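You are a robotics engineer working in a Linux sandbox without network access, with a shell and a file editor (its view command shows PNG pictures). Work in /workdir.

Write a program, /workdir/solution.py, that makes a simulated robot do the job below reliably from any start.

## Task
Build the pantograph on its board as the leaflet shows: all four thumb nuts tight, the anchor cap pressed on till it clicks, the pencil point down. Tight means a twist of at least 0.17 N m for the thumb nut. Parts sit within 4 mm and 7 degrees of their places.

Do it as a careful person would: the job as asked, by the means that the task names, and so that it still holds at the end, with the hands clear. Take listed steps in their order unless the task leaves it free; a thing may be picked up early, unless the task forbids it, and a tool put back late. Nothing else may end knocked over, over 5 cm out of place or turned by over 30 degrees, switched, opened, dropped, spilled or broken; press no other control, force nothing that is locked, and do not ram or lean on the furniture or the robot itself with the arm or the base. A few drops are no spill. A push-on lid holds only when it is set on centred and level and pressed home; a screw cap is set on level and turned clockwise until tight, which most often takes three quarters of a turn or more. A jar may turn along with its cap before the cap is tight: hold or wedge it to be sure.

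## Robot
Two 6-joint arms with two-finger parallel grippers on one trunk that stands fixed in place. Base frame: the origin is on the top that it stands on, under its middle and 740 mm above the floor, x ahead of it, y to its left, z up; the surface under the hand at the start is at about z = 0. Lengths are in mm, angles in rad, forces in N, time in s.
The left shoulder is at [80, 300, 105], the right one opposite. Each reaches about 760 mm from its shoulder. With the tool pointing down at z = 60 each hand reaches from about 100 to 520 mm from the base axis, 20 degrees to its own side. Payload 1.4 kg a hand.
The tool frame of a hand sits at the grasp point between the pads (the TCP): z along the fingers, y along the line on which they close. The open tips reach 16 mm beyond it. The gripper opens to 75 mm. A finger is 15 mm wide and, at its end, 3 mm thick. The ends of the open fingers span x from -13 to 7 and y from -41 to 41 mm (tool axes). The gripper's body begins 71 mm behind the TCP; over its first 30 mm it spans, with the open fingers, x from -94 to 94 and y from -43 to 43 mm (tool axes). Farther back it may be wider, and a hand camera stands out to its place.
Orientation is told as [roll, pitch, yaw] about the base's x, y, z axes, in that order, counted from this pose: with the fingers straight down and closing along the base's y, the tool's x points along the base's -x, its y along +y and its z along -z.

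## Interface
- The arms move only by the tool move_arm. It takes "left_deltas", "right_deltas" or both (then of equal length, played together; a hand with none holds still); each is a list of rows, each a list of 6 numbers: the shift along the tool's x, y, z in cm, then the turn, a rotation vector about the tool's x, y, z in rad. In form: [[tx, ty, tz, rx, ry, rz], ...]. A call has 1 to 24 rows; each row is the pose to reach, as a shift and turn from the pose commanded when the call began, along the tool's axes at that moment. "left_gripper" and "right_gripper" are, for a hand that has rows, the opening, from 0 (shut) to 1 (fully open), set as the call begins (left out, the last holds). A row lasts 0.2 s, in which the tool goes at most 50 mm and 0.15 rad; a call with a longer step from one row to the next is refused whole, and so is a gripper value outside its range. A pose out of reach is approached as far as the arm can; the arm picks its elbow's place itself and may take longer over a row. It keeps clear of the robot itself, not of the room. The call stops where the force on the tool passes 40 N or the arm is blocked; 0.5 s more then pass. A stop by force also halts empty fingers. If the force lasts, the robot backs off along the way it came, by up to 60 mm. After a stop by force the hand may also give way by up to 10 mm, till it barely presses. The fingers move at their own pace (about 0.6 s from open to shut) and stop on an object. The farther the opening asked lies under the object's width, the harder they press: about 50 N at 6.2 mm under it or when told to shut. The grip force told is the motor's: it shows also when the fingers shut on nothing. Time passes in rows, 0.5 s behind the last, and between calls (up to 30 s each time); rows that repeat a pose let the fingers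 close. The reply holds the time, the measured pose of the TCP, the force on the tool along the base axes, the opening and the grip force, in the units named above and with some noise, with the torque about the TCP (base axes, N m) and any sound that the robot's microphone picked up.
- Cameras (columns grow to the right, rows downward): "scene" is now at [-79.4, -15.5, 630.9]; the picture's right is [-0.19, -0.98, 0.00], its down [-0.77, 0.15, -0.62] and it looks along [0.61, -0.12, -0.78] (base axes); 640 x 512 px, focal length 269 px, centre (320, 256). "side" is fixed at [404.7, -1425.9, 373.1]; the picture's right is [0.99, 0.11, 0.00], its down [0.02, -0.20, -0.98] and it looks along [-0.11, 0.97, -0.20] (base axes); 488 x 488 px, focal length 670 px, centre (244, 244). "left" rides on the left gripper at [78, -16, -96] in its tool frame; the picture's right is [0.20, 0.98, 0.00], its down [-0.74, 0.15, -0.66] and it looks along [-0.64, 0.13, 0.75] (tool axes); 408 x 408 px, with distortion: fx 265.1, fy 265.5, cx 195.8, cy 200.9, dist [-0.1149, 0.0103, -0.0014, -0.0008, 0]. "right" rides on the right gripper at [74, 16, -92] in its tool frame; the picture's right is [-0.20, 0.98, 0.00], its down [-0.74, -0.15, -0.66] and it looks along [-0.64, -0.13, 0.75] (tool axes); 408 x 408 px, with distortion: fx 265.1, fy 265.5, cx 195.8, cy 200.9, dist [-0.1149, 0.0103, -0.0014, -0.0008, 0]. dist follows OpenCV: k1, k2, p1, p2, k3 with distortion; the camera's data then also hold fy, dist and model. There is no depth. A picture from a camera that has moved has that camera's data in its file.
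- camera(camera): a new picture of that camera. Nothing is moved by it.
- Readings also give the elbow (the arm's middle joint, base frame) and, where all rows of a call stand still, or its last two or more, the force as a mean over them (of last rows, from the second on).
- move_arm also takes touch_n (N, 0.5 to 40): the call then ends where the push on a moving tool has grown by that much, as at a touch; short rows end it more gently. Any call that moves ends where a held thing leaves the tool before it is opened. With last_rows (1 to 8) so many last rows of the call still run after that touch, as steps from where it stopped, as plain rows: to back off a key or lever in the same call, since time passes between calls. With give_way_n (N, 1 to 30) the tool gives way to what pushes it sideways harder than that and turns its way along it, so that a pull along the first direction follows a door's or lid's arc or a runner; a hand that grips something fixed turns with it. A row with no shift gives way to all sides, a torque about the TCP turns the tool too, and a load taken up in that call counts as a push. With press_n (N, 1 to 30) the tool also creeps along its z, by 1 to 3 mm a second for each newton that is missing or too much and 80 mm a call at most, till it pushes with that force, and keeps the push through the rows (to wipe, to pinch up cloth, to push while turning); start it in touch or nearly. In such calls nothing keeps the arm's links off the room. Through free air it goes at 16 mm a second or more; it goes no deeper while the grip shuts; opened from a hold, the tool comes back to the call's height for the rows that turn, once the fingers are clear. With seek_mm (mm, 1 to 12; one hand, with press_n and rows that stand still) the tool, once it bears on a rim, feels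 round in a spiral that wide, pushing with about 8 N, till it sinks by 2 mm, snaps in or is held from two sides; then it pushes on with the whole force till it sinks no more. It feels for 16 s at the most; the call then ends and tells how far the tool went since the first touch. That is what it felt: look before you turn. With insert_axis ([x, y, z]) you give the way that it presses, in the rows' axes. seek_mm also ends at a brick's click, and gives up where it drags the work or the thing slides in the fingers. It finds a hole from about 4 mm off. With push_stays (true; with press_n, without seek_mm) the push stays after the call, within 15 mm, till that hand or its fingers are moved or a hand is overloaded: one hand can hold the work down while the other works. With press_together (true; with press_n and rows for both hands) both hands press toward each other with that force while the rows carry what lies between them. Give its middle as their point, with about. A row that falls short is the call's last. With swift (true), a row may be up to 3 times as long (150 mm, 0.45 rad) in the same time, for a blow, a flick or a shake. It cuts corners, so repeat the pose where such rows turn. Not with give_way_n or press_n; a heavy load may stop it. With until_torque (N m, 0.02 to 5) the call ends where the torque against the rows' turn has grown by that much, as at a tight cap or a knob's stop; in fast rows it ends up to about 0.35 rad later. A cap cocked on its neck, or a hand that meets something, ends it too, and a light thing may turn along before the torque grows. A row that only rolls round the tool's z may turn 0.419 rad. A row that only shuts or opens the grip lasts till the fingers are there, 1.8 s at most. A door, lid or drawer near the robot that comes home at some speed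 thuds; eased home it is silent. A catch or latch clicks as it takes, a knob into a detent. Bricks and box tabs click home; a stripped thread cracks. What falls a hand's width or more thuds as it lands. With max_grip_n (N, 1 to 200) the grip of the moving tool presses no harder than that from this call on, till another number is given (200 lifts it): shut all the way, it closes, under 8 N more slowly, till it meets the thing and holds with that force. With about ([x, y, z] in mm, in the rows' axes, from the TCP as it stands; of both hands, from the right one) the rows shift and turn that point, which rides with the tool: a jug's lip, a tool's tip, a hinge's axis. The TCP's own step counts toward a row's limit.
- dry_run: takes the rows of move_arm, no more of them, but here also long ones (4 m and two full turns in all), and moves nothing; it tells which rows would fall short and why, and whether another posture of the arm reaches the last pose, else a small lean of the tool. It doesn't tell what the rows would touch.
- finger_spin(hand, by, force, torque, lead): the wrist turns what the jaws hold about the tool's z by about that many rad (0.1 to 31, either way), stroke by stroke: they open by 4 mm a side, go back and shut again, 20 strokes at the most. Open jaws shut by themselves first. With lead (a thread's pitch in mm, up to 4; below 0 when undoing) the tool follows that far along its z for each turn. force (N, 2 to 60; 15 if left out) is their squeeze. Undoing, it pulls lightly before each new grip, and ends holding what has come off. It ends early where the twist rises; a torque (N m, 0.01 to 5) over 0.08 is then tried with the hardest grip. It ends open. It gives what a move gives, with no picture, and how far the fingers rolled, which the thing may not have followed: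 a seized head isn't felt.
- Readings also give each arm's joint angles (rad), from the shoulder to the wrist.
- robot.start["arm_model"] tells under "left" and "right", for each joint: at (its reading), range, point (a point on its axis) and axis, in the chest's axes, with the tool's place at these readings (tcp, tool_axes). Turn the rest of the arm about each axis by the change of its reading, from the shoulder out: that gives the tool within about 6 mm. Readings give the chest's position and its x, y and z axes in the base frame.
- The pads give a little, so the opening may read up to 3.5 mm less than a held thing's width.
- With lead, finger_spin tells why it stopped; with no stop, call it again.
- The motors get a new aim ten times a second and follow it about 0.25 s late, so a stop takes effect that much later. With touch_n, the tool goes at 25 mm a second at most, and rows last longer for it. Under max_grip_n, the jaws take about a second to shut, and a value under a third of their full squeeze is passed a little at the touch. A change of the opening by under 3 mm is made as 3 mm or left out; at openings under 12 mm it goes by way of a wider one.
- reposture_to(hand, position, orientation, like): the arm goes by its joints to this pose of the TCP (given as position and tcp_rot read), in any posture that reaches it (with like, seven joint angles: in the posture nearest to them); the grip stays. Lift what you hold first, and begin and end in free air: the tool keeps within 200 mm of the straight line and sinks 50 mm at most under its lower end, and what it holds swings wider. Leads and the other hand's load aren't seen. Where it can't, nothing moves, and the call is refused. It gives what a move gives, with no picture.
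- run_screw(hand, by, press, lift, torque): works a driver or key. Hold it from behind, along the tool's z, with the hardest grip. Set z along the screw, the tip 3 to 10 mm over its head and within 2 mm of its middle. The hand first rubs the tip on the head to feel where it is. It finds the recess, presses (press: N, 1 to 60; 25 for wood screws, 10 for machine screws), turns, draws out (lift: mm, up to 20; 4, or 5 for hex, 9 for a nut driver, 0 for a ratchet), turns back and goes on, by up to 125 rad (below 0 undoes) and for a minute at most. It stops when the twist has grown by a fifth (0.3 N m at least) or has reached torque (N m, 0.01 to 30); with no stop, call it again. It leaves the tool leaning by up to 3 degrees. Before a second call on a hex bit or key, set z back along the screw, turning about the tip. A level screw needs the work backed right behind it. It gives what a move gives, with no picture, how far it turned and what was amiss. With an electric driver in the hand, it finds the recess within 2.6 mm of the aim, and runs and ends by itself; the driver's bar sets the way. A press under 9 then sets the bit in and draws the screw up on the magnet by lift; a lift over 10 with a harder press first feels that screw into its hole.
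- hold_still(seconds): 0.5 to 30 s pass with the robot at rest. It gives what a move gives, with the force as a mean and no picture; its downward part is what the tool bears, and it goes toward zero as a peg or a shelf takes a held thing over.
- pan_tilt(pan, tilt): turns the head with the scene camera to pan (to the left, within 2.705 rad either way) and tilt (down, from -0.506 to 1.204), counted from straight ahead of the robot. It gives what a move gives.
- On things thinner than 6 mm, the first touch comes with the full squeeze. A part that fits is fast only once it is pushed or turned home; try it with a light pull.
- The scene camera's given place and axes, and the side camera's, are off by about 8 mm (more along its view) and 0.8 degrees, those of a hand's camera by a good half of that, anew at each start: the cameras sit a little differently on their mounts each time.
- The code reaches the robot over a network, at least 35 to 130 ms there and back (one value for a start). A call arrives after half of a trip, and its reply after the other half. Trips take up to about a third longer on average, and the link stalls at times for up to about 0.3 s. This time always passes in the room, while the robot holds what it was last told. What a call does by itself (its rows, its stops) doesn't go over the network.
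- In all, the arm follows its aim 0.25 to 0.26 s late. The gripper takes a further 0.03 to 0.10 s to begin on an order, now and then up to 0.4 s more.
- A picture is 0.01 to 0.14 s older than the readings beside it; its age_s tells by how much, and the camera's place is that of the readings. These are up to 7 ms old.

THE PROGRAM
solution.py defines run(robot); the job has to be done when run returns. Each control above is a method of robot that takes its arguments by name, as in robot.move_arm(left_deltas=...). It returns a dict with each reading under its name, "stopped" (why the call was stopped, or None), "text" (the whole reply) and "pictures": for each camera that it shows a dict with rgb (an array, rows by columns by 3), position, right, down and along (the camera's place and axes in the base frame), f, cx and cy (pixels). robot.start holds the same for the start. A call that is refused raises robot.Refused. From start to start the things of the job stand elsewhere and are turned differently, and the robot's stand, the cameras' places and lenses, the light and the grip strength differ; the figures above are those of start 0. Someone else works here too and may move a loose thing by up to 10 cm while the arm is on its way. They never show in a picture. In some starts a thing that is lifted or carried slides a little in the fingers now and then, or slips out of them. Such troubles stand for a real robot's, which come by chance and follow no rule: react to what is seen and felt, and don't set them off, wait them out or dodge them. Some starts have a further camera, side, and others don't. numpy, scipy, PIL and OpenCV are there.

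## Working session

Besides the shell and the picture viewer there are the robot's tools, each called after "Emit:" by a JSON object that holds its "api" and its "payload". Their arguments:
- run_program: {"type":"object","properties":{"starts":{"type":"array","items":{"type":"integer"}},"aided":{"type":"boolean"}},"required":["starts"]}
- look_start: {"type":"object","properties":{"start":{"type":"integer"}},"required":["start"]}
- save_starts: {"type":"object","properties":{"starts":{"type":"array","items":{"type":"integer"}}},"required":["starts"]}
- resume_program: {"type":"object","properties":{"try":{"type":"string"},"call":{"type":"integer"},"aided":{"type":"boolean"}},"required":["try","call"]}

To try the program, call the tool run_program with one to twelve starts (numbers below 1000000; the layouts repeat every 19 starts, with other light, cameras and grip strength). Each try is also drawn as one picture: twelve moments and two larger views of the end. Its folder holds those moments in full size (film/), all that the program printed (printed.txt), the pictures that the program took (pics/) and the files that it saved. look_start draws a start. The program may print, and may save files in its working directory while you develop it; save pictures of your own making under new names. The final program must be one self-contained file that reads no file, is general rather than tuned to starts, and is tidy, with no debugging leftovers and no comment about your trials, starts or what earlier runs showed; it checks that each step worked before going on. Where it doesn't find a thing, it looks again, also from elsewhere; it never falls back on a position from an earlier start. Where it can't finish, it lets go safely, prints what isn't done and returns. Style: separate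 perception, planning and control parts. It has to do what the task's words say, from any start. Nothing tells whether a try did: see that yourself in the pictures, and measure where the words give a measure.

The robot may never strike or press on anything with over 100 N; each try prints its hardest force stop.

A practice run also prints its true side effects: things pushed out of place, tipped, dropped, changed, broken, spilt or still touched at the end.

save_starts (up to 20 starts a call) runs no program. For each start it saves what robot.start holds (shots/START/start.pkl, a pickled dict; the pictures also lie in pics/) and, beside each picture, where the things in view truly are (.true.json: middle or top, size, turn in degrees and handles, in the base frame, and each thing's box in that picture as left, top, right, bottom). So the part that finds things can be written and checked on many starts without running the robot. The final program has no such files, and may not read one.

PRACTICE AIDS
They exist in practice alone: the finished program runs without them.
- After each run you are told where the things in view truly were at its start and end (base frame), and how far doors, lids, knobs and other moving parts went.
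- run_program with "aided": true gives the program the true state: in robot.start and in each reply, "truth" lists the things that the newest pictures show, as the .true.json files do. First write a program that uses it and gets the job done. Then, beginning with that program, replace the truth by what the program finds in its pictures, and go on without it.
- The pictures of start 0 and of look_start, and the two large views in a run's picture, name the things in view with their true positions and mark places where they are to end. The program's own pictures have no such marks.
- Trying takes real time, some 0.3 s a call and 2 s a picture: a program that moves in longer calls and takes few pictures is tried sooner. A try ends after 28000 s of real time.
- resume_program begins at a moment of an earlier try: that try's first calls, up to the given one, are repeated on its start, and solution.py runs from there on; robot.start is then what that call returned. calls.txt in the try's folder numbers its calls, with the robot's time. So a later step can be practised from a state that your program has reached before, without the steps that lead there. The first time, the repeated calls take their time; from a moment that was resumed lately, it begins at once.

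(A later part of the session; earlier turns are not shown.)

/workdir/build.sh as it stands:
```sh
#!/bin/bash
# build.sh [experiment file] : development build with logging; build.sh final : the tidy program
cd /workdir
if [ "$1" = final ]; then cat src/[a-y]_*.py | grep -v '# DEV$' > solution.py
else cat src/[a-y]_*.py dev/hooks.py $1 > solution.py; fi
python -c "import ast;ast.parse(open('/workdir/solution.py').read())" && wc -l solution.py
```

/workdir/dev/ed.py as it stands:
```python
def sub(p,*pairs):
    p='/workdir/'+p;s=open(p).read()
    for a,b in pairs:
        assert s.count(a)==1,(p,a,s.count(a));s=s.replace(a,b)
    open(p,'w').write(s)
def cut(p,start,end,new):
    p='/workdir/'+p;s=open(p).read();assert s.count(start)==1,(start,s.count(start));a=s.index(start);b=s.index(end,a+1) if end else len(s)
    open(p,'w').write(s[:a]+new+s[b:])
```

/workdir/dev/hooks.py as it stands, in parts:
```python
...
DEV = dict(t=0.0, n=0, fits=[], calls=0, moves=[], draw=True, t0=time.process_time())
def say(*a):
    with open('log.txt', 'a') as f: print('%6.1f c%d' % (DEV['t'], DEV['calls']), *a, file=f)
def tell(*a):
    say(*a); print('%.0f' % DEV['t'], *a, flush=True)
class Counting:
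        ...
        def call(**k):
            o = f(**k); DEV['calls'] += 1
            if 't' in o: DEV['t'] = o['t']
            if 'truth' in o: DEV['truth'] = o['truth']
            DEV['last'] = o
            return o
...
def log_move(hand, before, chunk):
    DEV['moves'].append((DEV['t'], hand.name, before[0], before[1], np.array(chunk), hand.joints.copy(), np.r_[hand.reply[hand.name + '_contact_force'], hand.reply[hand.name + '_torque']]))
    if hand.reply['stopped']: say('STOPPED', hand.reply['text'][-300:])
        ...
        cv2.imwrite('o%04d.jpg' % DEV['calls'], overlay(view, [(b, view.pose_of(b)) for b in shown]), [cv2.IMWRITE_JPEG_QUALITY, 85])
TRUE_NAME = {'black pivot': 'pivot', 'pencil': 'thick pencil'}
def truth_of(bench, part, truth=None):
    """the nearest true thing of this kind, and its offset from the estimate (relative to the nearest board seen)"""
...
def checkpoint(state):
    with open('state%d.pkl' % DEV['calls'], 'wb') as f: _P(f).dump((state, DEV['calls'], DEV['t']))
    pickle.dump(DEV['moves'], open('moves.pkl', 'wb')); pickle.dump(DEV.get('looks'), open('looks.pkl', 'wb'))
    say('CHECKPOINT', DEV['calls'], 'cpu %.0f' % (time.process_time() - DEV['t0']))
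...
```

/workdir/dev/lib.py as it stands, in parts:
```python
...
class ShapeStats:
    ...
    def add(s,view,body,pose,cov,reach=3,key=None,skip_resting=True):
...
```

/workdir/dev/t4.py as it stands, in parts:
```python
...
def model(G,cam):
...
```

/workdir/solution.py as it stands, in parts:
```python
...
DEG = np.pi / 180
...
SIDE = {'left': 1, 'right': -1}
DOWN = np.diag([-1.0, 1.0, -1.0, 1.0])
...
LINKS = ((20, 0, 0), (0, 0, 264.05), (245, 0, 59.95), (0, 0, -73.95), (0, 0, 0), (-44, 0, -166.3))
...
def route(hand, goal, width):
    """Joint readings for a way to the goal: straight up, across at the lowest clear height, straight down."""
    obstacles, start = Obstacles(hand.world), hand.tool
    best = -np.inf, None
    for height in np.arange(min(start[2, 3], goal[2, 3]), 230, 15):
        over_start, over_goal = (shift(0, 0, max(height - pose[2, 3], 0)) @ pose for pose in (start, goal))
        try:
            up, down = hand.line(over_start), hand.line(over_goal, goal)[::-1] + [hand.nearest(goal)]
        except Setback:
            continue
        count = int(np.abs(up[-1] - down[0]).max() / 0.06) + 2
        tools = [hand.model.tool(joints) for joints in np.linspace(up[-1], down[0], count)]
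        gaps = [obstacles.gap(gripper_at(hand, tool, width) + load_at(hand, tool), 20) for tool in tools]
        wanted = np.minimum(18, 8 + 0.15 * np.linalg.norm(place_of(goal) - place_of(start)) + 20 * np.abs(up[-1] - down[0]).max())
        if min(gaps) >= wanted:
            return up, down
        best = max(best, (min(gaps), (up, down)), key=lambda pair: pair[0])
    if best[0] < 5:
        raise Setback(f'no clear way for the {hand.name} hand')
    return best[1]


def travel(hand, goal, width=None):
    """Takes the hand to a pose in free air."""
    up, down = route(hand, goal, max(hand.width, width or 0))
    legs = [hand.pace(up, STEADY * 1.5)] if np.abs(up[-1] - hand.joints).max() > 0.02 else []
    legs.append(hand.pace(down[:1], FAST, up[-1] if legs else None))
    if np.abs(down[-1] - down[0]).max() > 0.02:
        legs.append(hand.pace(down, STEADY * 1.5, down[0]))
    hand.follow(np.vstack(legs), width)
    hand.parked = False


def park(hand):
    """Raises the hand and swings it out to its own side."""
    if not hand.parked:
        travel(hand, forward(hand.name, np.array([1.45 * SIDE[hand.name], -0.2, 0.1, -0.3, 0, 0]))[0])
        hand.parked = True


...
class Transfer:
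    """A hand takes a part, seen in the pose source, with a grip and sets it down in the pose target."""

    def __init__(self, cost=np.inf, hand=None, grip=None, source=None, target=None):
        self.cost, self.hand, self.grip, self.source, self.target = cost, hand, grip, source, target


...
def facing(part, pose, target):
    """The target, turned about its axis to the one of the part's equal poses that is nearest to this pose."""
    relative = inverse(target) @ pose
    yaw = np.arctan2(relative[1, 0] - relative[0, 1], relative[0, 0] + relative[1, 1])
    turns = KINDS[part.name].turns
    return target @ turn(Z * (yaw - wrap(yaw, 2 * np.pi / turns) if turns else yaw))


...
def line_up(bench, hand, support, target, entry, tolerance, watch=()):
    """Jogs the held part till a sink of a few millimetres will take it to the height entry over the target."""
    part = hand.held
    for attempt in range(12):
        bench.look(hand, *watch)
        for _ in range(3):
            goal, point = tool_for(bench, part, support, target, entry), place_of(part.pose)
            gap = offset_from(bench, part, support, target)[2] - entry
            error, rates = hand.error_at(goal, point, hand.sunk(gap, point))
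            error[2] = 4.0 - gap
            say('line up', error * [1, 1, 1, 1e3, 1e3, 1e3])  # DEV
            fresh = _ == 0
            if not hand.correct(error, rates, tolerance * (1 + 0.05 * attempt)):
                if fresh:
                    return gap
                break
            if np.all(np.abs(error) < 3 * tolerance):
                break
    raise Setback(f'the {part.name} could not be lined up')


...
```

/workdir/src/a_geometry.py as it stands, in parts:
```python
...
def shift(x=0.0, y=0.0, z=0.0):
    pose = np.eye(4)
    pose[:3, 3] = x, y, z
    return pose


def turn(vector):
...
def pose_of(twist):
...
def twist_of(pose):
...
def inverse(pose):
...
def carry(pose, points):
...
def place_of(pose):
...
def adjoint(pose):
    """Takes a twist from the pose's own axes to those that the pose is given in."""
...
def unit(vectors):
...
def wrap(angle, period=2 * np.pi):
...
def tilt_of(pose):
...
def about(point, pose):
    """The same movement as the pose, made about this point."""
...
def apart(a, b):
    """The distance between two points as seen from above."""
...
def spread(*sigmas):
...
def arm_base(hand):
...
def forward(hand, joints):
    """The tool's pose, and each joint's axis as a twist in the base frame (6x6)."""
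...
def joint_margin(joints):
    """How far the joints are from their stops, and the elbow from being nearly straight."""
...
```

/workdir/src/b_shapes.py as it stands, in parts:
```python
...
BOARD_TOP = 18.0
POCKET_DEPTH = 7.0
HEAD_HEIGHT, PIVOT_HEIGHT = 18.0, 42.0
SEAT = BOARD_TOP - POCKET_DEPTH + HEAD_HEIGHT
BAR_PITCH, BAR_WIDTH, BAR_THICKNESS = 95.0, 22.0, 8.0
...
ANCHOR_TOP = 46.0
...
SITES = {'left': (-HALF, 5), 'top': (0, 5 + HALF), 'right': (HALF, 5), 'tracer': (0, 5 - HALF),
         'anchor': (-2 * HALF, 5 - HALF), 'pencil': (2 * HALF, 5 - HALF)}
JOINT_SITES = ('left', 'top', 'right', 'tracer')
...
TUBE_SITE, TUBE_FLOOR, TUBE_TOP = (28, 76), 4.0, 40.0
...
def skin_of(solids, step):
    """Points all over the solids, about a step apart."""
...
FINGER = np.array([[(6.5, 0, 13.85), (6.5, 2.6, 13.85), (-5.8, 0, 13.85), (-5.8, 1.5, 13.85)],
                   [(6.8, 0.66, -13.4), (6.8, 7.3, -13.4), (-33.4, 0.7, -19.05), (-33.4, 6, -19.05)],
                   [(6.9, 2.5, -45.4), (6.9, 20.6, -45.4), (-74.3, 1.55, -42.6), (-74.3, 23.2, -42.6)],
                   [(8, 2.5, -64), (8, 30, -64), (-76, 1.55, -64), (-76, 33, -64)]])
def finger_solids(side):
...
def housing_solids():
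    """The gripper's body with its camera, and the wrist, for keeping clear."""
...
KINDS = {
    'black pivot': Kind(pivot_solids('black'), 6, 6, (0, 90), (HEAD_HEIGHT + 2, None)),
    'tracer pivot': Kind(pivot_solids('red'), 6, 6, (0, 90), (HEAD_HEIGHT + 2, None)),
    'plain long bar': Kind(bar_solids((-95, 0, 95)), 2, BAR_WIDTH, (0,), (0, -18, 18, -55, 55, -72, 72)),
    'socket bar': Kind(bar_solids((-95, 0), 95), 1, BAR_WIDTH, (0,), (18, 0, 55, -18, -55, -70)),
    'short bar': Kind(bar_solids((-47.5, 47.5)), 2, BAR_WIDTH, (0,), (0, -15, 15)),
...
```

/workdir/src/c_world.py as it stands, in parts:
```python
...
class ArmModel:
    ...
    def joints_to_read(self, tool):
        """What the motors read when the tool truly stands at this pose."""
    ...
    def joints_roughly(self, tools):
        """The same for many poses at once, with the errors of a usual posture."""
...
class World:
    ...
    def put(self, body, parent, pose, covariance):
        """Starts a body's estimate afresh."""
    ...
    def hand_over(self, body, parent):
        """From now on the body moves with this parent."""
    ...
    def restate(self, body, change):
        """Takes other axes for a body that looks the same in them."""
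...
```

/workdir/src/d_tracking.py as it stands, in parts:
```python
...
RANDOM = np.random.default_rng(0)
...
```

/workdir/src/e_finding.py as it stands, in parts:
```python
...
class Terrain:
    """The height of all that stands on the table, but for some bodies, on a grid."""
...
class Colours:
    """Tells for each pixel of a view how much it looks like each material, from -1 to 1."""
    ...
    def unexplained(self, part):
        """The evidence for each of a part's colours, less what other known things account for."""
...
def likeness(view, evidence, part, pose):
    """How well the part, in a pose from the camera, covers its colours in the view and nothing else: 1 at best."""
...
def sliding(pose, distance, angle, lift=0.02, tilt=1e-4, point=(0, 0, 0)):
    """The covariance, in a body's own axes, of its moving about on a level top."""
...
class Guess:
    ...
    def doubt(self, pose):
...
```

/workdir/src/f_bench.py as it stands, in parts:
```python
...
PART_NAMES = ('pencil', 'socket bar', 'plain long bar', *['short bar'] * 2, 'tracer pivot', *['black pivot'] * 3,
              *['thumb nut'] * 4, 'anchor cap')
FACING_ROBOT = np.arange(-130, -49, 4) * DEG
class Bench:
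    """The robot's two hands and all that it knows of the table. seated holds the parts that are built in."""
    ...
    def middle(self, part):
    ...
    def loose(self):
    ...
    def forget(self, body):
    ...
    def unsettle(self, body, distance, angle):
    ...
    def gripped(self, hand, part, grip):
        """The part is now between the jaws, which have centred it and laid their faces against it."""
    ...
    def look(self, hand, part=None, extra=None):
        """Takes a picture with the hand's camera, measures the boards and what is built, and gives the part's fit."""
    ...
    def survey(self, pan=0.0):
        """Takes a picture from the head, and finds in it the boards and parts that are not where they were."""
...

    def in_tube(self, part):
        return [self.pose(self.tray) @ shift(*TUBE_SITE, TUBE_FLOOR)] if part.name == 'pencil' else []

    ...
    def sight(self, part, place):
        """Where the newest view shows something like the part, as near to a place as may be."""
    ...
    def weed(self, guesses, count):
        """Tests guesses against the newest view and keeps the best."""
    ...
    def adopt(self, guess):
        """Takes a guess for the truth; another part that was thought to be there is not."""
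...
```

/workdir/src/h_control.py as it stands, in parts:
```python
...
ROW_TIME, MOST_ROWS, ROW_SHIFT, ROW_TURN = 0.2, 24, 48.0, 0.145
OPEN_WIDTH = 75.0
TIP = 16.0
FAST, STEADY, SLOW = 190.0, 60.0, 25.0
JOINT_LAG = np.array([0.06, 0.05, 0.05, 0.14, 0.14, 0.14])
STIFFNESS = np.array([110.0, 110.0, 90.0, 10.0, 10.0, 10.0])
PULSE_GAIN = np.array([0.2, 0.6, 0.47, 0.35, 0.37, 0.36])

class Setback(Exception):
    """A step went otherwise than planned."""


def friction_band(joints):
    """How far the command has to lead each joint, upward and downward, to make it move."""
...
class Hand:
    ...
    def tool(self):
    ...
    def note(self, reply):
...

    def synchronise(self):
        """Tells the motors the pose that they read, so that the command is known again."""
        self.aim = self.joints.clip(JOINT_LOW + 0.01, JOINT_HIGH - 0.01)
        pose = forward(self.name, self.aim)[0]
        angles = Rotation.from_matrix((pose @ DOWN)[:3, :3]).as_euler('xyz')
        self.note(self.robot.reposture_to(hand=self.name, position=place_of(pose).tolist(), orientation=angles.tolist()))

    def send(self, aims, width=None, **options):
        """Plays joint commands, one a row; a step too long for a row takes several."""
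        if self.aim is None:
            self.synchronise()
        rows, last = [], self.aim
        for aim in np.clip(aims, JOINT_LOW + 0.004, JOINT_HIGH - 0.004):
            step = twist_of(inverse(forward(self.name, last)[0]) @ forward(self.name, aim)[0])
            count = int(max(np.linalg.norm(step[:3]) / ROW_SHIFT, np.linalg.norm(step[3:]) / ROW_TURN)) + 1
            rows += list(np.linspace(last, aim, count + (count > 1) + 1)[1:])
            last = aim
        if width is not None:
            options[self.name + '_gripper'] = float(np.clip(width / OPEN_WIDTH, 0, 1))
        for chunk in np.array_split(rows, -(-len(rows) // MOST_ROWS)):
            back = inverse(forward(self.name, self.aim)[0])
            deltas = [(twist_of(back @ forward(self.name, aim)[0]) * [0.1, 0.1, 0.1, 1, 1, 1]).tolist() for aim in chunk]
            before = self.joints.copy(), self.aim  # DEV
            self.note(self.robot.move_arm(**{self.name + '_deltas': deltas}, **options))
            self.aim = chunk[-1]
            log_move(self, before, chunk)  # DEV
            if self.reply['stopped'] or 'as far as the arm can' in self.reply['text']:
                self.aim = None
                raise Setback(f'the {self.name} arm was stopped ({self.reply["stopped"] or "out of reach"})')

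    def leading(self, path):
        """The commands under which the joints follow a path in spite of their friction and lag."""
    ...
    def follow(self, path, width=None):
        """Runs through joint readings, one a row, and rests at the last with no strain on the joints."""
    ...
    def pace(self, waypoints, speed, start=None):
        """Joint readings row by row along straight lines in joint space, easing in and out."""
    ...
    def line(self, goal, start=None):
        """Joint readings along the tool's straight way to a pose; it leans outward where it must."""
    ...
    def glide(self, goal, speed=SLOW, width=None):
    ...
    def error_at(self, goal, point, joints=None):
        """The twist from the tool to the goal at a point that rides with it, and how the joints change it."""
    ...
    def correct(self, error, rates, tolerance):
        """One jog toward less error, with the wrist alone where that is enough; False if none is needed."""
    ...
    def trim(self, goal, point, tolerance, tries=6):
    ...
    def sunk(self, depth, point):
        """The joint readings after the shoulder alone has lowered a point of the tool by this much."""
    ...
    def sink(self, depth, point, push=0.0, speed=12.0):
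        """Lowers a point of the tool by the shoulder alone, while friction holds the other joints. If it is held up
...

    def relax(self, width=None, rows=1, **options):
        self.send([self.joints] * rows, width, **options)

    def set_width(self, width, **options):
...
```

```bash
cd /workdir; cat > src/g_planning.py <<'EOF'


# ======================================================================================================
# Planning: keeping clear
# ======================================================================================================

OPEN_WIDTH, TIP = 75.0, 16.0
PLAY_TO_GRIP = 14.0
WORK_MARGIN = 0.04
STEEPEST = 58 * DEG
HOUSING_SKIN = skin_of(housing_solids(), 12)
HOUSING_EDGES = np.vstack([solid.edges[:, 0] for solid in housing_solids()])
FINGER_SKIN = np.vstack([skin_of([solid], step) for solid, step in zip(finger_solids(1), (4, 6, 10))])
FINGER_SKIN[FINGER_SKIN[:, 2] > 0, 2] *= TIP / FINGER[0, 0, 2]


class Setback(Exception):
    """A step went otherwise than planned."""


def gripper_points(*widths):
    return np.vstack([(FINGER_SKIN + Y * width / 2) * [1, side, 1] for width in widths for side in (1, -1)] + [HOUSING_SKIN])


def strain(hand, tools, headroom=0.0):
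    """How awkward it is for the arm to work at poses and up to headroom over them; infinite where it cannot."""
    low, high = (hand.model.joints_roughly(shift(0, 0, up) @ tools) for up in (0, headroom))
    margin, tilt = np.minimum(joint_margin(low), joint_margin(high)), np.arccos(np.clip(-tools[:, 2, 2], -1, 1))
    housing, wrist = (apart(np.einsum('nij,kj->nki', tools[:, :3, :3], points) + tools[:, None, :3, 3], arm_base(hand.name)).min(1)
                      for points in (HOUSING_EDGES, [np.array(LINKS[5])]))
    cost = (0.1 / np.clip(margin, WORK_MARGIN, 0.3) + 0.15 * low[:, 5] ** 2 + 4 * np.maximum(low[:, 1] - 0.8, 0)
            + 2.5 * tilt + 15 * np.maximum(tilt - 32 * DEG, 0))
    return np.where((margin > WORK_MARGIN) & (tilt < STEEPEST) & (housing > 82) & (wrist > 145), cost, np.inf)


def route(hand, goal, width):
    """Joint readings for a way to the goal: straight up, across at the lowest clear height, straight down."""
    terrain, start = Terrain(hand.world), hand.tool
    points = gripper_points(hand.width, width)
    if hand.held:
        points = np.vstack([points, carry(hand.held.pose, hand.held.kind.skin)])
    best = -np.inf, None
    for height in np.arange(min(start[2, 3], goal[2, 3]), 230, 12):
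        over_start, over_goal = (shift(0, 0, max(height - pose[2, 3], 0)) @ pose for pose in (start, goal))
        try:
            up, down = hand.line(over_start), hand.line(over_goal, goal)[::-1] + hand.line(goal, goal)
        except Setback:
            continue
        swing = np.abs(up[-1] - down[0]).max()
        tools = np.array([hand.model.tool(joints) for joints in np.linspace(up[-1], down[0], int(swing / 0.025) + 2)])
        gap = terrain.gap(tools, points, 18).min()
        if gap >= min(18, 8 + 0.15 * np.linalg.norm(place_of(goal) - place_of(start)) + 20 * swing):
            return up, down
        best = max(best, (gap, (up, down)), key=lambda pair: pair[0])
    if best[0] < 4:
        raise Setback(f'no clear way for the {hand.name} hand')
    return best[1]


def viewpoints(bench, place, distance, hands):
    """A hand, and two poses of its tool from which its camera sees a place from different sides."""
    terrain, yaws, best = Terrain(bench.world), np.arange(24) * 15 * DEG, (np.inf, None, None)
    for hand in hands:
        outward = unit(np.cross(place - arm_base(hand.name), Z))
        ways = [(lean * DEG, farther) for lean in (0, 10, 20, 32) for farther in (0, 25, 50)]
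        tools = np.array([shift(*place) @ turn(outward * lean) @ turn(Z * yaw) @ DOWN @ shift(25, 0, -distance - farther)
                          for yaw in yaws for lean, farther in ways])
        clear = terrain.gap(shift(0, 0, -8) @ tools, gripper_points(OPEN_WIDTH), 18) >= 18
        costs = np.where(clear, strain(hand, tools), np.inf).reshape(len(yaws), -1) + [farther / 40 for _, farther in ways]
        tools, costs = tools.reshape(len(yaws), -1, 4, 4)[range(len(yaws)), costs.argmin(1)], costs.min(1)
        pairs = costs + costs[:, None] + 6 * np.maximum(90 * DEG - np.abs(wrap(yaws - yaws[:, None])), 0) + hand.parked
        if pairs.min() < best[0]:
            pair = tools[list(np.unravel_index(pairs.argmin(), pairs.shape))]
            best = pairs.min(), hand, sorted(pair, key=lambda tool: abs(hand.model.joints_roughly(tool)[5] - hand.joints[5]))
    if best[1] is None:
        raise Setback('a place cannot be looked at')
    return best[1:]


# ======================================================================================================
# Planning: which hand takes a part, with which grip, and where it sets the part down in between
# ======================================================================================================

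RELAY = 5.0
STOPS = [(x, y) for x in (105, 135) for y in (-90, -30, 30, 90)]


@functools.lru_cache(None)
def grips_of(kind):
    """The tool's poses in the part's axes with which it can be held, and what speaks against each."""
    grips = []
    if kind.is_bar:
        for (rank, x), depth, half, lean in itertools.product(enumerate(kind.zone), (6.0, 2.5), (0, np.pi)[:3 - kind.turns],
                                                              np.arange(-30, 31, 10) * DEG):
            back = shift(0, 0, (depth - 7 * abs(np.sin(lean))) / np.cos(lean) - TIP)
            grips.append((shift(x, 0, BAR_THICKNESS / 2) @ turn(Z * half) @ turn(Y * lean) @ DOWN @ back,
                          0.3 * rank + 0.4 * (6 - depth)))
    else:
        low, high = kind.zone
        lying = carry(kind.lying(turn(Y * 90 * DEG)), kind.middle)[2]
        for lean in np.arange(-174, 181, 6) * DEG if high else np.arange(-90, 91, 6) * DEG:
            sin, cos = abs(np.sin(lean)), np.cos(lean)
            height = low + 6.5 * sin if cos > -0.01 else high - 6.5 * sin
            beyond = min(5 * sin, lying - 1.6 - 6.5 * abs(cos)) if sin > 0.7 else 4 * sin
            for azimuth in (0, 15, 30, 45) if kind.turns and sin < 0.51 else (0, 30) if kind.turns else (0,):
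                grips.append((turn(Z * azimuth * DEG) @ shift(-np.sign(lean) * beyond, 0, height) @ turn(Y * lean) @ DOWN
                              @ shift(0, 0, -TIP), 0.0))
    return [np.array(column) for column in zip(*grips)]


def stances(hands, terrain, kind, grips, poses, headroom):
    """What it costs each hand to hold the part with each grip in each pose."""
    tools, points = poses[None] @ grips[:, None], gripper_points(kind.width + PLAY_TO_GRIP)
    costs = np.full((len(hands), *tools.shape[:2]), np.inf)
    fair = (-tools[..., 2, 2] > np.cos(STEEPEST)) & (np.abs(tools[..., 2, 1]) < (0.3 if kind.is_bar or kind.turns else 0.14))
    costs[:, fair] = [strain(hand, tools[fair], headroom) for hand in hands]
    fair = np.isfinite(costs).any(0)
    if fair.any():
        touching, raised = terrain.gap(tools[fair], points, 1.5), terrain.gap(shift(0, 0, 7) @ tools[fair], points, 9)
        costs[:, fair] += np.where(touching > -0.5, 5 * np.maximum(1.2 - touching, 0) + 0.35 * (9 - raised), np.inf)
    return costs


def stops_for(terrain, kind):
    """Free places between the arms for the part. For each, the poses that it may be let go in, their cost, and the
    poses in which it then lies."""
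    if kind.is_bar:
        ways = [turn(Z * yaw * DEG) for yaw in range(0, 360 // kind.turns, 15)]
    else:
        ways = [turn(Z * yaw * DEG) @ turn(Y * 90 * DEG) for yaw in range(0, 360, 45)] + [np.eye(4)] * (0 in kind.rests)
    slants = (0,) if kind.is_bar or 0 not in kind.rests else (0, 9, -9, 18, -18)
    for way in ways:
        poses = np.array([kind.lying(way @ equal @ turn(Y * slant * DEG)) for slant in slants for equal in kind.equals])
        costs = np.repeat([0.4 * (slant / 9) ** 2 for slant in slants], len(kind.equals))
        free = [shift(*stop) for stop in STOPS if terrain.gap(shift(*stop, 19) @ poses[:1], kind.skin, 18)[0] >= 18]
        for place in free if kind.is_bar else [free[k] for k in RANDOM.permutation(len(free))[:3]]:
            yield place @ poses, costs, place @ poses[:len(kind.equals)]


def sweeps(costs):
    """For a round part's stances, through how many of its equal poses the hand can go on clockwise from each."""
    able = np.isfinite(costs)
    return np.cumprod([np.roll(able, step, -1) for step in range(able.shape[-1])], 0).sum(0) - 1


class Transfer:
    """A hand takes a part, seen in the pose source, with a grip and sets it down in the pose target."""

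    def __init__(self, hand, grip, source, target, final):
        self.hand, self.grip, self.source, self.target, self.final = hand, grip, source, target, final


def plan_transfer(bench, part, seat, noise):
    """The first of the transfers that bring the part to its seat most easily; noise gives other ones a chance."""
    kind, hands, terrain = part.kind, bench.hands, Terrain(bench.world, [part])
    grips, against = grips_of(kind)
    sources, seats = bench.pose(part) @ kind.equals, seat.pose(bench) @ kind.equals
    taking = stances(hands, terrain, kind, grips, sources, lift_for(part) - 8) + against[:, None]
    taking += noise * RANDOM.random(taking.shape[:2])[..., None] + noise * RANDOM.random(taking.shape)
    seating = stances(hands, terrain, kind, grips, seats, seat.entry + 7)
    seating += 8 * np.maximum(np.arccos(np.clip(-grips[:, 2, 2], -1, 1)) - 15 * DEG, 0)[:, None]
    if part.name == 'thumb nut':
        seating += np.where(sweeps(seating) >= 4, 14 / np.maximum(sweeps(seating), 1), np.inf)
    endings = [(seating, seats)]
    if (taking.min(-1) + seating.min(-1)).min() > RELAY + 3:
        stops = [(stances(hands, terrain, kind, grips, poses, 12) + costs + RELAY, poses,
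                  stances(hands, terrain, kind, grips, lying, 12).min(-1) + against)
                 for poses, costs, lying in stops_for(terrain, kind)]
        for _ in range(3):
            onward = np.min([costs.min(-1) for costs, _ in endings], 0)
            endings[1:] = [(costs + (again + onward).min(), poses) for costs, poses, again in stops]
    costs, poses = min(endings, key=lambda ending: (taking.min(-1) + ending[0].min(-1)).min())
    total = taking.min(-1) + costs.min(-1)
    if not np.isfinite(total.min()):
        raise Setback(f'no way to take the {part.name} to its place')
    hand, grip = np.unravel_index(total.argmin(), total.shape)
    say('PLAN', part.name, 'cost %.1f take %.1f' % (total.min(), taking[hand, grip].min()), 'direct %.1f' % (taking.min(-1) + seating.min(-1)).min(), hands[hand].name, 'final' if poses is seats else 'relay', 'grip', place_of(grips[grip]), 'lean %.0f' % (np.arctan2(-grips[grip][0, 2], -grips[grip][2, 2]) / DEG), 'q', *[hands[hand].model.joints_roughly(p @ grips[grip]) for p in (sources[taking[hand, grip].argmin()], poses[costs[hand, grip].argmin()])])  # DEV
    return Transfer(hands[hand], grips[grip], sources[taking[hand, grip].argmin()], poses[costs[hand, grip].argmin()],
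                    poses is seats)


def lift_for(part):
    return TUBE_TOP + 5 if part.name == 'pencil' else 20.0


def plan_stop(bench, hand):
    """Where to set down what the hand holds."""
    kind, terrain = hand.held.kind, Terrain(bench.world)
    stops = [(stances([hand], terrain, kind, inverse(hand.held.pose)[None], poses, 12)[0, 0] + costs, poses)
             for poses, costs, _ in stops_for(terrain, kind)]
    costs, poses = min(stops, key=lambda stop: stop[0].min(), default=(np.array([np.inf]), None))
    if not np.isfinite(costs.min()):
        raise Setback(f'no place to set the {hand.held.name} down')
    return poses[costs.argmin()]


def plan_stroke(bench, nut, pose):
    """The hand that can turn the nut best, its tool's pose at the start of a stroke, and the stroke's angle."""
    kind = nut.kind
    grips = np.array([shift(0, 0, 1) @ grip for grip in grips_of(kind)[0] if -grip[2, 2] > np.cos(32 * DEG)])
    costs = stances(bench.hands, Terrain(bench.world, [nut]), kind, grips, pose @ kind.equals, 2)
    lengths = np.minimum(sweeps(costs), 13)
    parked = np.array([hand.parked for hand in bench.hands])[:, None, None]
    costs = np.where(lengths >= 2, 30 / np.maximum(lengths, 1) + costs.min(-1, keepdims=True) + 0.1 * costs + 0.5 * parked, np.inf)
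    if not np.isfinite(costs.min()):
        raise Setback('no hand can turn a nut')
    hand, grip, start = np.unravel_index(costs.argmin(), costs.shape)
    return bench.hands[hand], pose @ kind.equals[start] @ grips[grip], lengths[hand, grip, start] * 2 * np.pi / len(kind.equals)
EOF
cd dev; python - <<'EOF'
from ed import *
sub('src/h_control.py',
("OPEN_WIDTH = 75.0\nTIP = 16.0\n",""),
("STIFFNESS = np.array([110.0, 110.0, 90.0, 10.0, 10.0, 10.0])","STIFFNESS = np.array([80.0, 80.0, 80.0, 10.0, 10.0, 10.0])"),
('''class Setback(Exception):
    """A step went otherwise than planned."""


''',''),
('''        """Plays joint commands, one a row; a step too long for a row takes several."""''',
 '''        """Plays joint commands, one a row; a step too long for a row takes several. True if a stop that was asked
        for has ended it."""'''),
('''            self.note(self.robot.move_arm(**{self.name + '_deltas': deltas}, **options))
            self.aim = chunk[-1]
            log_move(self, before, chunk)  # DEV
            if self.reply['stopped'] or 'as far as the arm can' in self.reply['text']:
                self.aim = None
                raise Setback(f'the {self.name} arm was stopped ({self.reply["stopped"] or "out of reach"})')
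''','''            self.call(self.robot.move_arm, **{self.name + '_deltas': deltas}, **options)
            self.aim = chunk[-1]
            log_move(self, before, chunk)  # DEV
            stop = self.reply['stopped'] or ('out of reach' if 'as far as the arm can' in self.reply['text'] else None)
            if stop:
                self.aim = None
                if 'until_torque' in options and 'torque' in stop:
                    return True
                raise Setback(f'the {self.name} arm was stopped: {stop}')
        return False
'''),
('''    def synchronise(self):''','''    def call(self, control, **arguments):
        try:
            self.note(control(**arguments))
        except self.robot.Refused as refusal:
            self.aim = None
            raise Setback(f'a move of the {self.name} arm was refused: {refusal}')

    def synchronise(self):'''),
('''        self.note(self.robot.reposture_to(hand=self.name, position=place_of(pose).tolist(), orientation=angles.tolist()))''',
 '''        self.call(self.robot.reposture_to, hand=self.name, position=place_of(pose).tolist(), orientation=angles.tolist())'''),
('''    def relax(self, width=None, rows=1, **options):''','''    def press(self, point, forces):
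        """Bears down at a point of the tool with each force in turn till something snaps in; tells whether it has."""
        start, rates, last = self.joints, self.error_at(self.tool, point)[1][2] / 1000, 0.0
        for force in forces:
            aims = [start - rates * share / STIFFNESS for share in np.linspace(last, force, 3)[1:]]
            self.send(aims + aims[-1:] * 2)
            last, heard = force, self.reply['text'].partition('heard')[2]
            say('press', force, self.reply[self.name + '_contact_force'], heard)  # DEV
            if 'snap' in heard or 'click' in heard:
                break
        self.send(list(np.linspace(self.aim, self.joints, 4)[1:]))
        return 'snap' in heard or 'click' in heard

    def arc(self, tool, centre, angle, step, sink=0.0):
        """Joint readings that take the tool from a pose round an upright axis, easing in, as far as the arm can go."""
        count = min(int(abs(angle) / step) + 1, MOST_ROWS - 2)
        path = []
        for turned in np.cumsum(np.r_[0.5, np.ones(count - 1), 0.5]) * np.sign(angle) * min(step, abs(angle) / count):
            joints = self.model.joints_to_read(shift(0, 0, -sink * abs(turned)) @ about(centre, turn(Z * turned)) @ tool)
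            if joint_margin(joints) < 0.02:
                break
            path.append(joints)
        return np.array(path)

    def relax(self, width=None, rows=1, **options):'''))
EOF
cd /workdir; cat > src/i_skills.py <<'EOF'


# ======================================================================================================
# Control: getting about, and finding a part with the hands' cameras
# ======================================================================================================

PARKED = np.array([1.65, 0.25, -0.1, -0.15, 0, 0])
SEARCH_PLACES = [np.array([x, y, 10.0]) for y in (0, -170, 170, -340, 340, -510, 510) for x in (200, 370)]


def travel(hand, goal, width=None):
    """Takes the hand to a pose in free air."""
    up, down = route(hand, goal, hand.width if width is None else width)
    hand.parked = False
    if np.abs(up[-1] - hand.joints).max() > 0.02:
        hand.follow(hand.pace(up, STEADY * 1.5))
    legs = [hand.pace(down[:1], FAST)]
    if np.abs(down[-1] - down[0]).max() > 0.02:
        legs.append(hand.pace(down, STEADY * 1.5, down[0]))
    hand.follow(np.vstack(legs), width)


def park(hand):
    """Raises the hand and swings it out to its own side."""
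    if not hand.parked:
        travel(hand, forward(hand.name, PARKED * [SIDE[hand.name], 1, 1, 1, 1, 1])[0])
        hand.parked = True


def go(bench, hand, goal, width=None):
    """Travels, with the other hand out of the way."""
    for other in bench.hands:
        if other is not hand:
            park(other)
    travel(hand, goal, width)


def overview(bench):
    """Surveys the table with both arms out of the picture, and from other sides if anything is missing."""
    for hand in bench.hands:
        park(hand)
    for pan in (0.0, -0.4, 0.4):
        bench.survey(pan)
        if all(body.known for body in bench.boards + bench.parts):
            return
    if not all(board.known for board in bench.boards):
        raise Setback('the boards are not found')


def view_twice(bench, place, distance, hands=None):
    """Takes a hand to two viewpoints of a place, and yields it at each."""
    hand, poses = viewpoints(bench, place, distance, hands or bench.hands)
    for pose in poses:
        go(bench, hand, pose, OPEN_WIDTH)
        yield hand


def inspect(bench, part, place, follow=True):
    """Looks at a place from two sides and finds out how the part lies there; False if it is not there."""
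    bench.forget(part)
    guesses = None
    for hand in view_twice(bench, place, 95 if part.kind.is_bar else 70):
        bench.look(hand)
        if guesses is None:
            sighting = bench.sight(part, place)
            if sighting is None:
                return False
            if follow and apart(place_of(sighting), place) > 45:
                return inspect(bench, part, place_of(sighting), False)
            guesses = bench.guesses(part, sighting)
        guesses = bench.weed(guesses, 12)
        log_guesses(bench, guesses)  # DEV
    if not guesses or guesses[0].score < 0.55:
        bench.forget(part)
        return False
    bench.adopt(guesses[0])
    say('ADOPTED', part.name, truth_of(bench, part))  # DEV
    return True


def locate(bench, part):
    """Makes sure of how the part lies. Where it is not, looks for it from the head, and then all over the table."""
    if part.known and inspect(bench, part, bench.middle(part)):
        return
    overview(bench)
    for place in ([bench.middle(part)] if part.known else []) + SEARCH_PLACES:
        try:
            if inspect(bench, part, place):
                return
        except Setback:
            bench.forget(part)
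    raise Setback(f'the {part.name} is not found')


# ======================================================================================================
# Control: taking parts and setting them down
# ======================================================================================================

LOOSE = np.array([1.0, 1.0, 1.2, 0.02, 0.02, 0.03])
ROUGH = np.array([2.5, 2.5, 3.0, 0.04, 0.04, 0.06])


def close_on(hand, kind):
    hand.set_width(0)
    hand.set_width(0)
    say('gripped', hand.width, hand.squeeze)  # DEV
    if not holds(hand, kind):
        hand.set_width(kind.width + PLAY_TO_GRIP)
        raise Setback('the grip has missed')


def holds(hand, kind):
    return max(kind.width - 4.5, 1.5) < hand.width < kind.width + 2


def take(bench, part, transfer):
    hand, grip, kind = transfer.hand, transfer.grip, part.kind
    bench.world.restate(part, inverse(bench.pose(part)) @ transfer.source)
    go(bench, hand, bench.pose(part) @ grip @ shift(0, 0, -50), kind.width + PLAY_TO_GRIP)
    seen = [bench.look(hand, part, sliding(bench.pose(part), 4, 0.05)).good]
    for back, speed, tolerance in ((22, STEADY, ROUGH), (0, SLOW, LOOSE)):
        hand.glide(bench.pose(part) @ grip @ shift(0, 0, -back), speed)
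        seen.append(bench.look(hand, part).good)
        if back and not seen[-1] and not (seen[0] and bench.shows(part)):
            raise Setback(f'the {part.name} is no longer where it was')
        hand.trim(bench.pose(part) @ grip @ shift(0, 0, -back), Z * 10, tolerance)
    bench.look(hand, part)
    say('before grip', truth_of(bench, part))  # DEV
    close_on(hand, kind)
    bench.gripped(hand, part, grip)
    hand.glide(shift(0, 0, lift_for(part)) @ hand.tool, SLOW)
    check_grip(bench, hand)


def check_grip(bench, hand):
    """Measures how the part sits in the jaws, where it may have slid."""
    part = hand.held
    if not holds(hand, part.kind):
        raise Setback(f'the {part.name} has slipped out')
    axes = adjoint(inverse(part.pose) @ shift(0, 0, 10))
    bench.world.doubt(part, axes @ spread(0.4, 0.1, 0.4, 0.003, 0.01, 0.003) @ axes.T)
    before = part.pose  # DEV
    fit = bench.look(hand, part, axes @ spread(3, 0.2, 3, 0.01, 0.12, 0.01) @ axes.T)
    say('grip check', twist_of(inverse(before) @ part.pose) * [1, 1, 1, 1e3, 1e3, 1e3], truth_of(bench, part))  # DEV
    return fit.good


def let_go(bench, hand, back=30):
    part = hand.held
    hand.relax(part.kind.width + PLAY_TO_GRIP, rows=2)
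    bench.world.hand_over(part, None)
    hand.held = None
    hand.glide(hand.tool @ shift(0, 0, -back), STEADY)


def set_down(bench, hand, target):
    """Lays the held part on the table."""
    part = hand.held
    travel(hand, shift(0, 0, 25) @ target @ inverse(part.pose))
    check_grip(bench, hand)
    goal = shift(0, 0, 4) @ target @ inverse(part.pose)
    hand.glide(goal)
    hand.trim(goal, Z * 10, ROUGH)
    hand.sink(carry(bench.pose(part), part.kind.skin)[:, 2].min() + 1, place_of(part.pose))
    say('set down', truth_of(bench, part))  # DEV
    let_go(bench, hand)


# ======================================================================================================
# Control: fitting parts in
# ======================================================================================================

THREAD_PITCH = 1.0
SNUG_TORQUE, TIGHT_TORQUE = 0.1, 0.22
REGRIP = np.array([0.6, 0.6, 1.0, 0.015, 0.015, 0.1])


def facing(part, pose, target):
    """The target, turned about its axis to the one of the part's equal poses that is nearest to this pose."""
    relative = inverse(target) @ pose
    yaw = np.arctan2(relative[1, 0] - relative[0, 1], relative[0, 0] + relative[1, 1])
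    return target @ turn(Z * (yaw - wrap(yaw, 2 * np.pi / part.kind.turns) if part.kind.turns else yaw))


def offset_from(bench, part, seat):
    """The twist from the seat to the part."""
    return twist_of(inverse(facing(part, bench.pose(part), seat.pose(bench))) @ bench.pose(part))


def tool_for(bench, part, seat, height):
    """The tool's pose with which the held part is at a height over its seat."""
    return shift(0, 0, height) @ facing(part, bench.pose(part), seat.pose(bench)) @ inverse(part.pose)


def line_up(bench, hand, seat):
    """Jogs the held part till a sink of a few millimetres will take it into its seat's mouth; gives that gap."""
    part = hand.held
    for attempt in range(12):
        bench.look(hand, part if part.kind.is_bar else None)
        for jog in range(3):
            goal, point = tool_for(bench, part, seat, seat.entry), place_of(part.pose)
            gap = offset_from(bench, part, seat)[2] - seat.entry
            error, rates = hand.error_at(goal, point, hand.sunk(gap, point))
            error[2] = 4.0 - gap
            say('line up', error * [1, 1, 1, 1e3, 1e3, 1e3])  # DEV
            if not hand.correct(error, rates, seat.tolerance * (1 + 0.05 * attempt)):
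                if not jog:
                    return gap
                break
            if np.all(np.abs(error) < 3 * seat.tolerance):
                break
    raise Setback(f'the {part.name} could not be lined up')


def lower_in(bench, hand, seat, gap):
    """Lowers the lined-up part as far as it goes without force; tells whether that is as far as it should."""
    part, point = hand.held, place_of(hand.held.pose)
    if seat.entry > 12:
        hand.sink(gap + 5, point)
        bench.look(hand, part if part.kind.is_bar else None)
        say('entered', offset_from(bench, part, seat) * [1, 1, 1, 1e3, 1e3, 1e3], truth_of(bench, part))  # DEV
        for height in np.linspace(seat.entry - 5, 2, int(seat.entry / 12) + 1)[1:]:
            hand.glide(tool_for(bench, part, seat, height), 12)
            bench.look(hand, part if part.kind.is_bar else None)
            say('lowered', offset_from(bench, part, seat) * [1, 1, 1, 1e3, 1e3, 1e3], truth_of(bench, part))  # DEV
            if offset_from(bench, part, seat)[2] > height + 5:
                return False
    hand.sink(offset_from(bench, part, seat)[2] - max(seat.rest - 2, 0), point, 1.5)
    bench.look(hand, part if part.kind.is_bar else None)
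    say('sunk', offset_from(bench, part, seat) * [1, 1, 1, 1e3, 1e3, 1e3], truth_of(bench, part))  # DEV
    return offset_from(bench, part, seat)[2] < seat.rest + 3


def insert(bench, hand, seat, target):
    """Brings the held part into its seat, still held."""
    part = hand.held
    travel(hand, shift(0, 0, seat.entry + 20) @ target @ inverse(part.pose))
    for _ in range(4):
        check_grip(bench, hand)
        hand.glide(tool_for(bench, part, seat, seat.entry + 4))
        if lower_in(bench, hand, seat, line_up(bench, hand, seat)):
            return
        bench.unsettle(bench.board, 1, 0.005)
        hand.glide(shift(0, 0, seat.entry + 20 - offset_from(bench, part, seat)[2]) @ hand.tool)
    raise Setback(f'the {part.name} does not go in')


def leave_seated(bench, hand, seat, height=0.0):
    """Lets go of the part, and looks whether it sits where it belongs."""
    part = hand.held
    let_go(bench, hand)
    pose = shift(0, 0, height) @ facing(part, bench.pose(part), seat.pose(bench))
    bench.world.put(part, bench.board, inverse(bench.pose(bench.board)) @ pose, seat.play)
    bench.unsettle(bench.board, 1, 0.005)
    bench.seated.append(part)
    seat.part = part
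    if not bench.look(hand, part).good:
        confirm(bench, seat)
    say('SEATED', part.name, offset_from(bench, part, seat) * [1, 1, 1, 1e3, 1e3, 1e3], truth_of(bench, part))  # DEV


def confirm(bench, seat):
    """Looks at a seat from other sides; a part that is not seen in it counts as loose again."""
    part = seat.part
    if not any(bench.look(hand, part).good for hand in view_twice(bench, bench.middle(part), 70)):
        bench.seated.remove(part)
        seat.part = None
        raise Setback(f'the {part.name} is not in its place')


def twist(hand, centre, angle, step, torque):
    """Turns what the hand grips clockwise round an upright axis; True if that has ended at the torque."""
    path = hand.arc(hand.tool, centre, -angle, step, THREAD_PITCH * 1.25 / (2 * np.pi))
    if len(path) < 2:
        raise Setback('the hand cannot turn the nut')
    aims, before = hand.leading(path + np.eye(6)[1] * 0.006), hand.tool
    stopped = hand.send(aims + aims[-1:], until_torque=torque)
    say('twist %.0f of %.0f' % (-twist_of(hand.tool @ inverse(before))[5] / DEG % 360, angle / DEG), step, stopped, 'T', hand.reply[hand.name + '_torque'], 'F', hand.reply[hand.name + '_contact_force'], hand.width)  # DEV
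    return stopped


def tighten(bench, seat):
    """Screws a nut down stroke by stroke. Once it is snug, a slow stroke brings it to the torque."""
    nut, snug, open_width = seat.part, False, seat.part.kind.width + PLAY_TO_GRIP
    hand, start, angle = plan_stroke(bench, nut, shift(*place_of(bench.pose(nut))))
    grip = shift(*-place_of(bench.pose(nut))) @ start
    say('STROKE', hand.name, angle / DEG, hand.model.joints_to_read(start))  # DEV
    go(bench, hand, start @ shift(0, 0, -22), open_width)
    bench.look(hand, nut)
    hand.trim(shift(*place_of(bench.pose(nut))) @ grip @ shift(0, 0, -22), Z * 10, ROUGH)
    hand.glide(shift(*place_of(bench.pose(nut))) @ grip)
    for _ in range(int(9 * 2 * np.pi / angle) + 4):
        seen = bench.look(hand, nut).good
        hand.trim(shift(*place_of(bench.pose(nut))) @ grip, Z * 10, REGRIP)
        close_on(hand, nut.kind)
        stopped = twist(hand, bench.middle(nut), angle, *((0.035, TIGHT_TORQUE) if snug else (0.14, SNUG_TORQUE)))
        tight, snug = snug and stopped, stopped
        hand.relax(open_width, rows=2)
        bench.world.doubt(nut, spread(0.4, 0.4, 0.7, 0.005, 0.005, 0))
        bench.unsettle(bench.board, 0.7, 0.005)
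        seen |= bench.look(hand, nut).good
        say('nut', offset_from(bench, nut, seat) * [1, 1, 1, 1e3, 1e3, 1e3], truth_of(bench, nut))  # DEV
        if tight or not seen:
            hand.glide(hand.tool @ shift(0, 0, -30), STEADY)
            if not tight:
                confirm(bench, seat)
            break
        start = shift(*place_of(bench.pose(nut))) @ grip
        back = twist_of(start @ inverse(hand.tool) @ turn(-Z * 1.5))[5] + 1.5
        hand.follow(hand.arc(about(bench.middle(nut), turn(-Z * back)) @ start, bench.middle(nut), back, 0.3))
    if not tight or offset_from(bench, nut, seat)[2] > 3:
        raise Setback('a thumb nut is not tight')
EOF
cat > src/j_job.py <<'EOF'


# ======================================================================================================
# The job: the leaflet's steps in their order
# ======================================================================================================

LOWER_LEVEL, UPPER_LEVEL = SEAT, SEAT + BAR_THICKNESS
STUD_TOP = BOARD_TOP - POCKET_DEPTH + PIVOT_HEIGHT
ATTEMPTS = 6


class Seat:
    """Where a part belongs on the board, and the part once it is there. mouth is the height at which it begins to go
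    in, and rest how far over its place it comes to rest unless it is forced. tolerance tells how well it has to be
    lined up and play how loosely it sits. guide is another seat with a point of its part, which this one follows."""

    def __init__(self, name, label, place, mouth, tolerance, play, rest=0.0, guide=None):
        self.name, self.label, self.place, self.entry = name, label, place, mouth - place[2, 3]
        self.tolerance, self.play, self.rest, self.guide = np.array(tolerance), spread(*play), rest, guide
        self.part, self.done = None, False

    def pose(self, bench):
        pose = bench.pose(bench.board) @ self.place
        if self.guide:
            seat, point = self.guide
            pose[:2, 3] = carry(bench.pose(seat.part), point)[:2]
        return pose


def leaflet_steps():
    def bar(name, first, second, level):
        (x, y), (dx, dy) = np.add(SITES[first], SITES[second]) / 2, np.subtract(SITES[second], SITES[first])
        return Seat(name, f'the {name} from the {first} to the {second} place', shift(x, y, level) @ turn(Z * np.arctan2(dy, dx)),
                    STUD_TOP, (0.4, 0.4, 1.5, 0.012, 0.012, 0.005), (0.6, 0.6, 0.3, 0.01, 0.005, 0.006))

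    pivots = {site: Seat('tracer pivot' if site == 'tracer' else 'black pivot', f'the pivot in the {site} pocket',
                         shift(*SITES[site], BOARD_TOP - POCKET_DEPTH), BOARD_TOP,
                         (0.35, 0.35, 1.5, 0.02, 0.02, 0.015), (0.4, 0.4, 0.2, 0.012, 0.012, 0.03)) for site in JOINT_SITES}
    bars = [bar('plain long bar', 'anchor', 'top', LOWER_LEVEL), bar('short bar', 'tracer', 'right', LOWER_LEVEL),
            bar('socket bar', 'top', 'pencil', UPPER_LEVEL), bar('short bar', 'left', 'tracer', UPPER_LEVEL)]
    exact = (0.35, 0.35, 1.5, 0.015, 0.015, 0.2)
    nuts = [Seat('thumb nut', f'the thumb nut on the {site} pivot', shift(*SITES[site], UPPER_LEVEL + BAR_THICKNESS), STUD_TOP,
                 exact, (0.6, 0.6, 1, 0.02, 0.02, 0), 6, (pivots[site], Z * PIVOT_HEIGHT)) for site in JOINT_SITES]
    cap = Seat('anchor cap', 'the anchor cap', shift(*SITES['anchor'], UPPER_LEVEL), ANCHOR_TOP, exact,
               (0.4, 0.4, 0.5, 0.02, 0.02, 0), 4)
    pencil = Seat('pencil', 'the pencil in its socket', shift(*SITES['pencil'], BOARD_TOP), UPPER_LEVEL + 22,
                  (0.6, 0.6, 1.5, 0.015, 0.015, 0.2), (2, 2, 1.5, 0.05, 0.05, 0), 2, (bars[2], X * BAR_PITCH))
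    return [*pivots.values(), *bars, *nuts, cap, pencil]


def prepare(bench):
    """Finds the things, and lets each hand learn its arm's errors over the board nearest to it."""
    for hand in bench.hands:
        hand.glide(shift(0, 0, max(150 - hand.tool[2, 3], 0)) @ hand.tool, STEADY)
    overview(bench)
    for hand in bench.hands:
        board = min(bench.boards, key=lambda board: apart(place_of(board.pose), arm_base(hand.name) + 250 * X))
        for _ in view_twice(bench, place_of(board.pose) + Z * BOARD_TOP, 115, [hand]):
            bench.look(hand)


def fetch(bench, seat, attempt):
    """Takes a part for the seat, setting it down on the way where it has to change hands or be turned over."""
    parts = sorted((part for part in bench.loose() if part.name == seat.name), key=lambda part: not part.known)
    part = parts[attempt // 2 % len(parts)]
    for _ in range(7):
        locate(bench, part)
        transfer = plan_transfer(bench, part, seat, min(attempt, 2))
        take(bench, part, transfer)
        if transfer.final:
            return transfer
        set_down(bench, transfer.hand, transfer.target)
        checkpoint(bench)  # DEV
    raise Setback(f'the {part.name} could not be brought to its place')


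def carry_out(bench, seat, attempt):
    if seat.part is None:
        transfer = fetch(bench, seat, attempt)
        hand, part = transfer.hand, transfer.hand.held
        insert(bench, hand, seat, transfer.target)
        if seat.name == 'thumb nut':
            twist(hand, bench.middle(part), sweep_of(bench, hand), 0.14, SNUG_TORQUE)
        if seat.name == 'anchor cap' and not hand.press(place_of(part.pose), np.arange(6, 37, 5)):
            raise Setback('the anchor cap has not clicked')
        leave_seated(bench, hand, seat, seat.rest if seat.name in ('thumb nut', 'pencil') else 0)
        checkpoint(bench)  # DEV
    if seat.name == 'thumb nut':
        tighten(bench, seat)
    seat.done = True


def recover(bench):
    """Gets the hands free and clear after a setback, with what they hold set down."""
    for hand in bench.hands:
        part = hand.held
        if part and not holds(hand, part.kind):
            hand.held = None
            bench.forget(part)
        try:
            if hand.held:
                hand.glide(shift(0, 0, 30) @ hand.tool)
                set_down(bench, hand, plan_stop(bench, hand))
            elif not hand.parked:
                hand.relax(hand.width + PLAY_TO_GRIP if hand.squeeze > 5 else None, rows=2)
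                hand.glide(hand.tool @ shift(0, 0, -30), STEADY)
        except Setback as setback:
            say('in recovery', setback)  # DEV
            continue


def work(bench, steps):
    """Goes through the steps in their order, and stops at one that fails again and again."""
    for seat in steps:
        for attempt in range(ATTEMPTS):
            if not seat.done:
                try:
                    carry_out(bench, seat, attempt)
                    tell('DONE', seat.label, attempt)  # DEV
                    checkpoint(bench)  # DEV
                except Setback as setback:
                    tell('SETBACK', seat.label, setback)  # DEV
                    recover(bench)
                    if attempt == ATTEMPTS - 1:
                        raise


def run(robot):
    robot = Counting(robot)  # DEV
    bench, steps = Bench(robot), leaflet_steps()
    bench.steps = steps  # DEV
    try:
        prepare(bench)
        checkpoint(bench)  # DEV
        work(bench, steps)
    except Setback as setback:
        print(f'Stopped: {setback}.')
    for hand in bench.hands:
        park(hand)
    checkpoint(bench)  # DEV
    for seat in steps:
        if not seat.done:
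            print(f'Not done: {seat.label}.')
EOF
cd dev; python - <<'EOF'
from ed import *
sub('src/g_planning.py',('def plan_stroke(','''def sweep_of(bench, hand):
    """How far the hand can turn the round part that it holds, clockwise from where it is."""
    part = hand.held
    poses = np.array([about(bench.middle(part), equal) @ bench.pose(part) for equal in part.kind.equals])
    costs = stances([hand], Terrain(bench.world), part.kind, inverse(part.pose)[None], shift(0, 0, 2) @ poses, 0)
    costs[..., 0] = 0
    return max(sweeps(costs)[0, 0, 0], 1) * 2 * np.pi / len(poses)


def plan_stroke('''))
sub('src/f_bench.py',('    def in_tube(self, part):','''    def shows(self, part):
        """Whether the newest view has the part's colours where the part should be."""
        return likeness(self.view, Colours(self.view).unexplained(part), part, self.view.pose_of(part)) > 0.3

    def in_tube(self, part):'''))
sub('dev/hooks.py',("TRUE_NAME = {","""def log_guesses(bench, guesses):
    say('  guesses', len(guesses), ' | '.join('%.2f %s%.0f z%.0f %s' % (g.score, 'S' if g.steady else 'u', tilt_of(g.pose) / DEG, carry(g.pose, g.part.kind.skin)[:, 2].min(), g.dev) for g in guesses[:4]).replace('np.float64', ''))
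TRUE_NAME = {"""))
EOF
cd /workdir; cat > exp/f1.py <<'EOF'
def run(robot):
    robot = Counting(robot); bench = Bench(robot)
    try:
        for hand in bench.hands:
            hand.glide(shift(0, 0, max(150 - hand.tool[2, 3], 0)) @ hand.tool, STEADY)
        for hand in bench.hands: park(hand)
        out = []
        for pan in (0, -0.4, 0.4):
            robot.pan_tilt(pan=pan, tilt=1.0); out.append(robot.camera(camera='scene'))
        pickle.dump((robot.start, out), open('scene.pkl', 'wb'))
    finally:
        checkpoint(bench)
EOF
./build.sh exp/f1.py; python - <<'EOF'
__name__='x'
import time;t=time.time()
exec(open('/workdir/dev/s1.py').read())
print(time.time()-t,len(gripper_points(20)),[(k,len(v.skin),len(grips_of(v)[0]),v.colours) for k,v in KINDS.items()])
EOF
```

```text
2232 solution.py
1.8036372661590576 1924 [('black pivot', 165, 84, ['black']), ('tracer pivot', 165, 84, ['red']), ('plain long bar', 602, 98, ['beech']), ('socket bar', 687, 168, ['beech', 'brass']), ('short bar', 378, 42, ['beech']), ('thumb nut', 171, 60, ['brass']), ('anchor cap', 170, 60, ['blue']), ('pencil', 274, 31, ['black'])]
```

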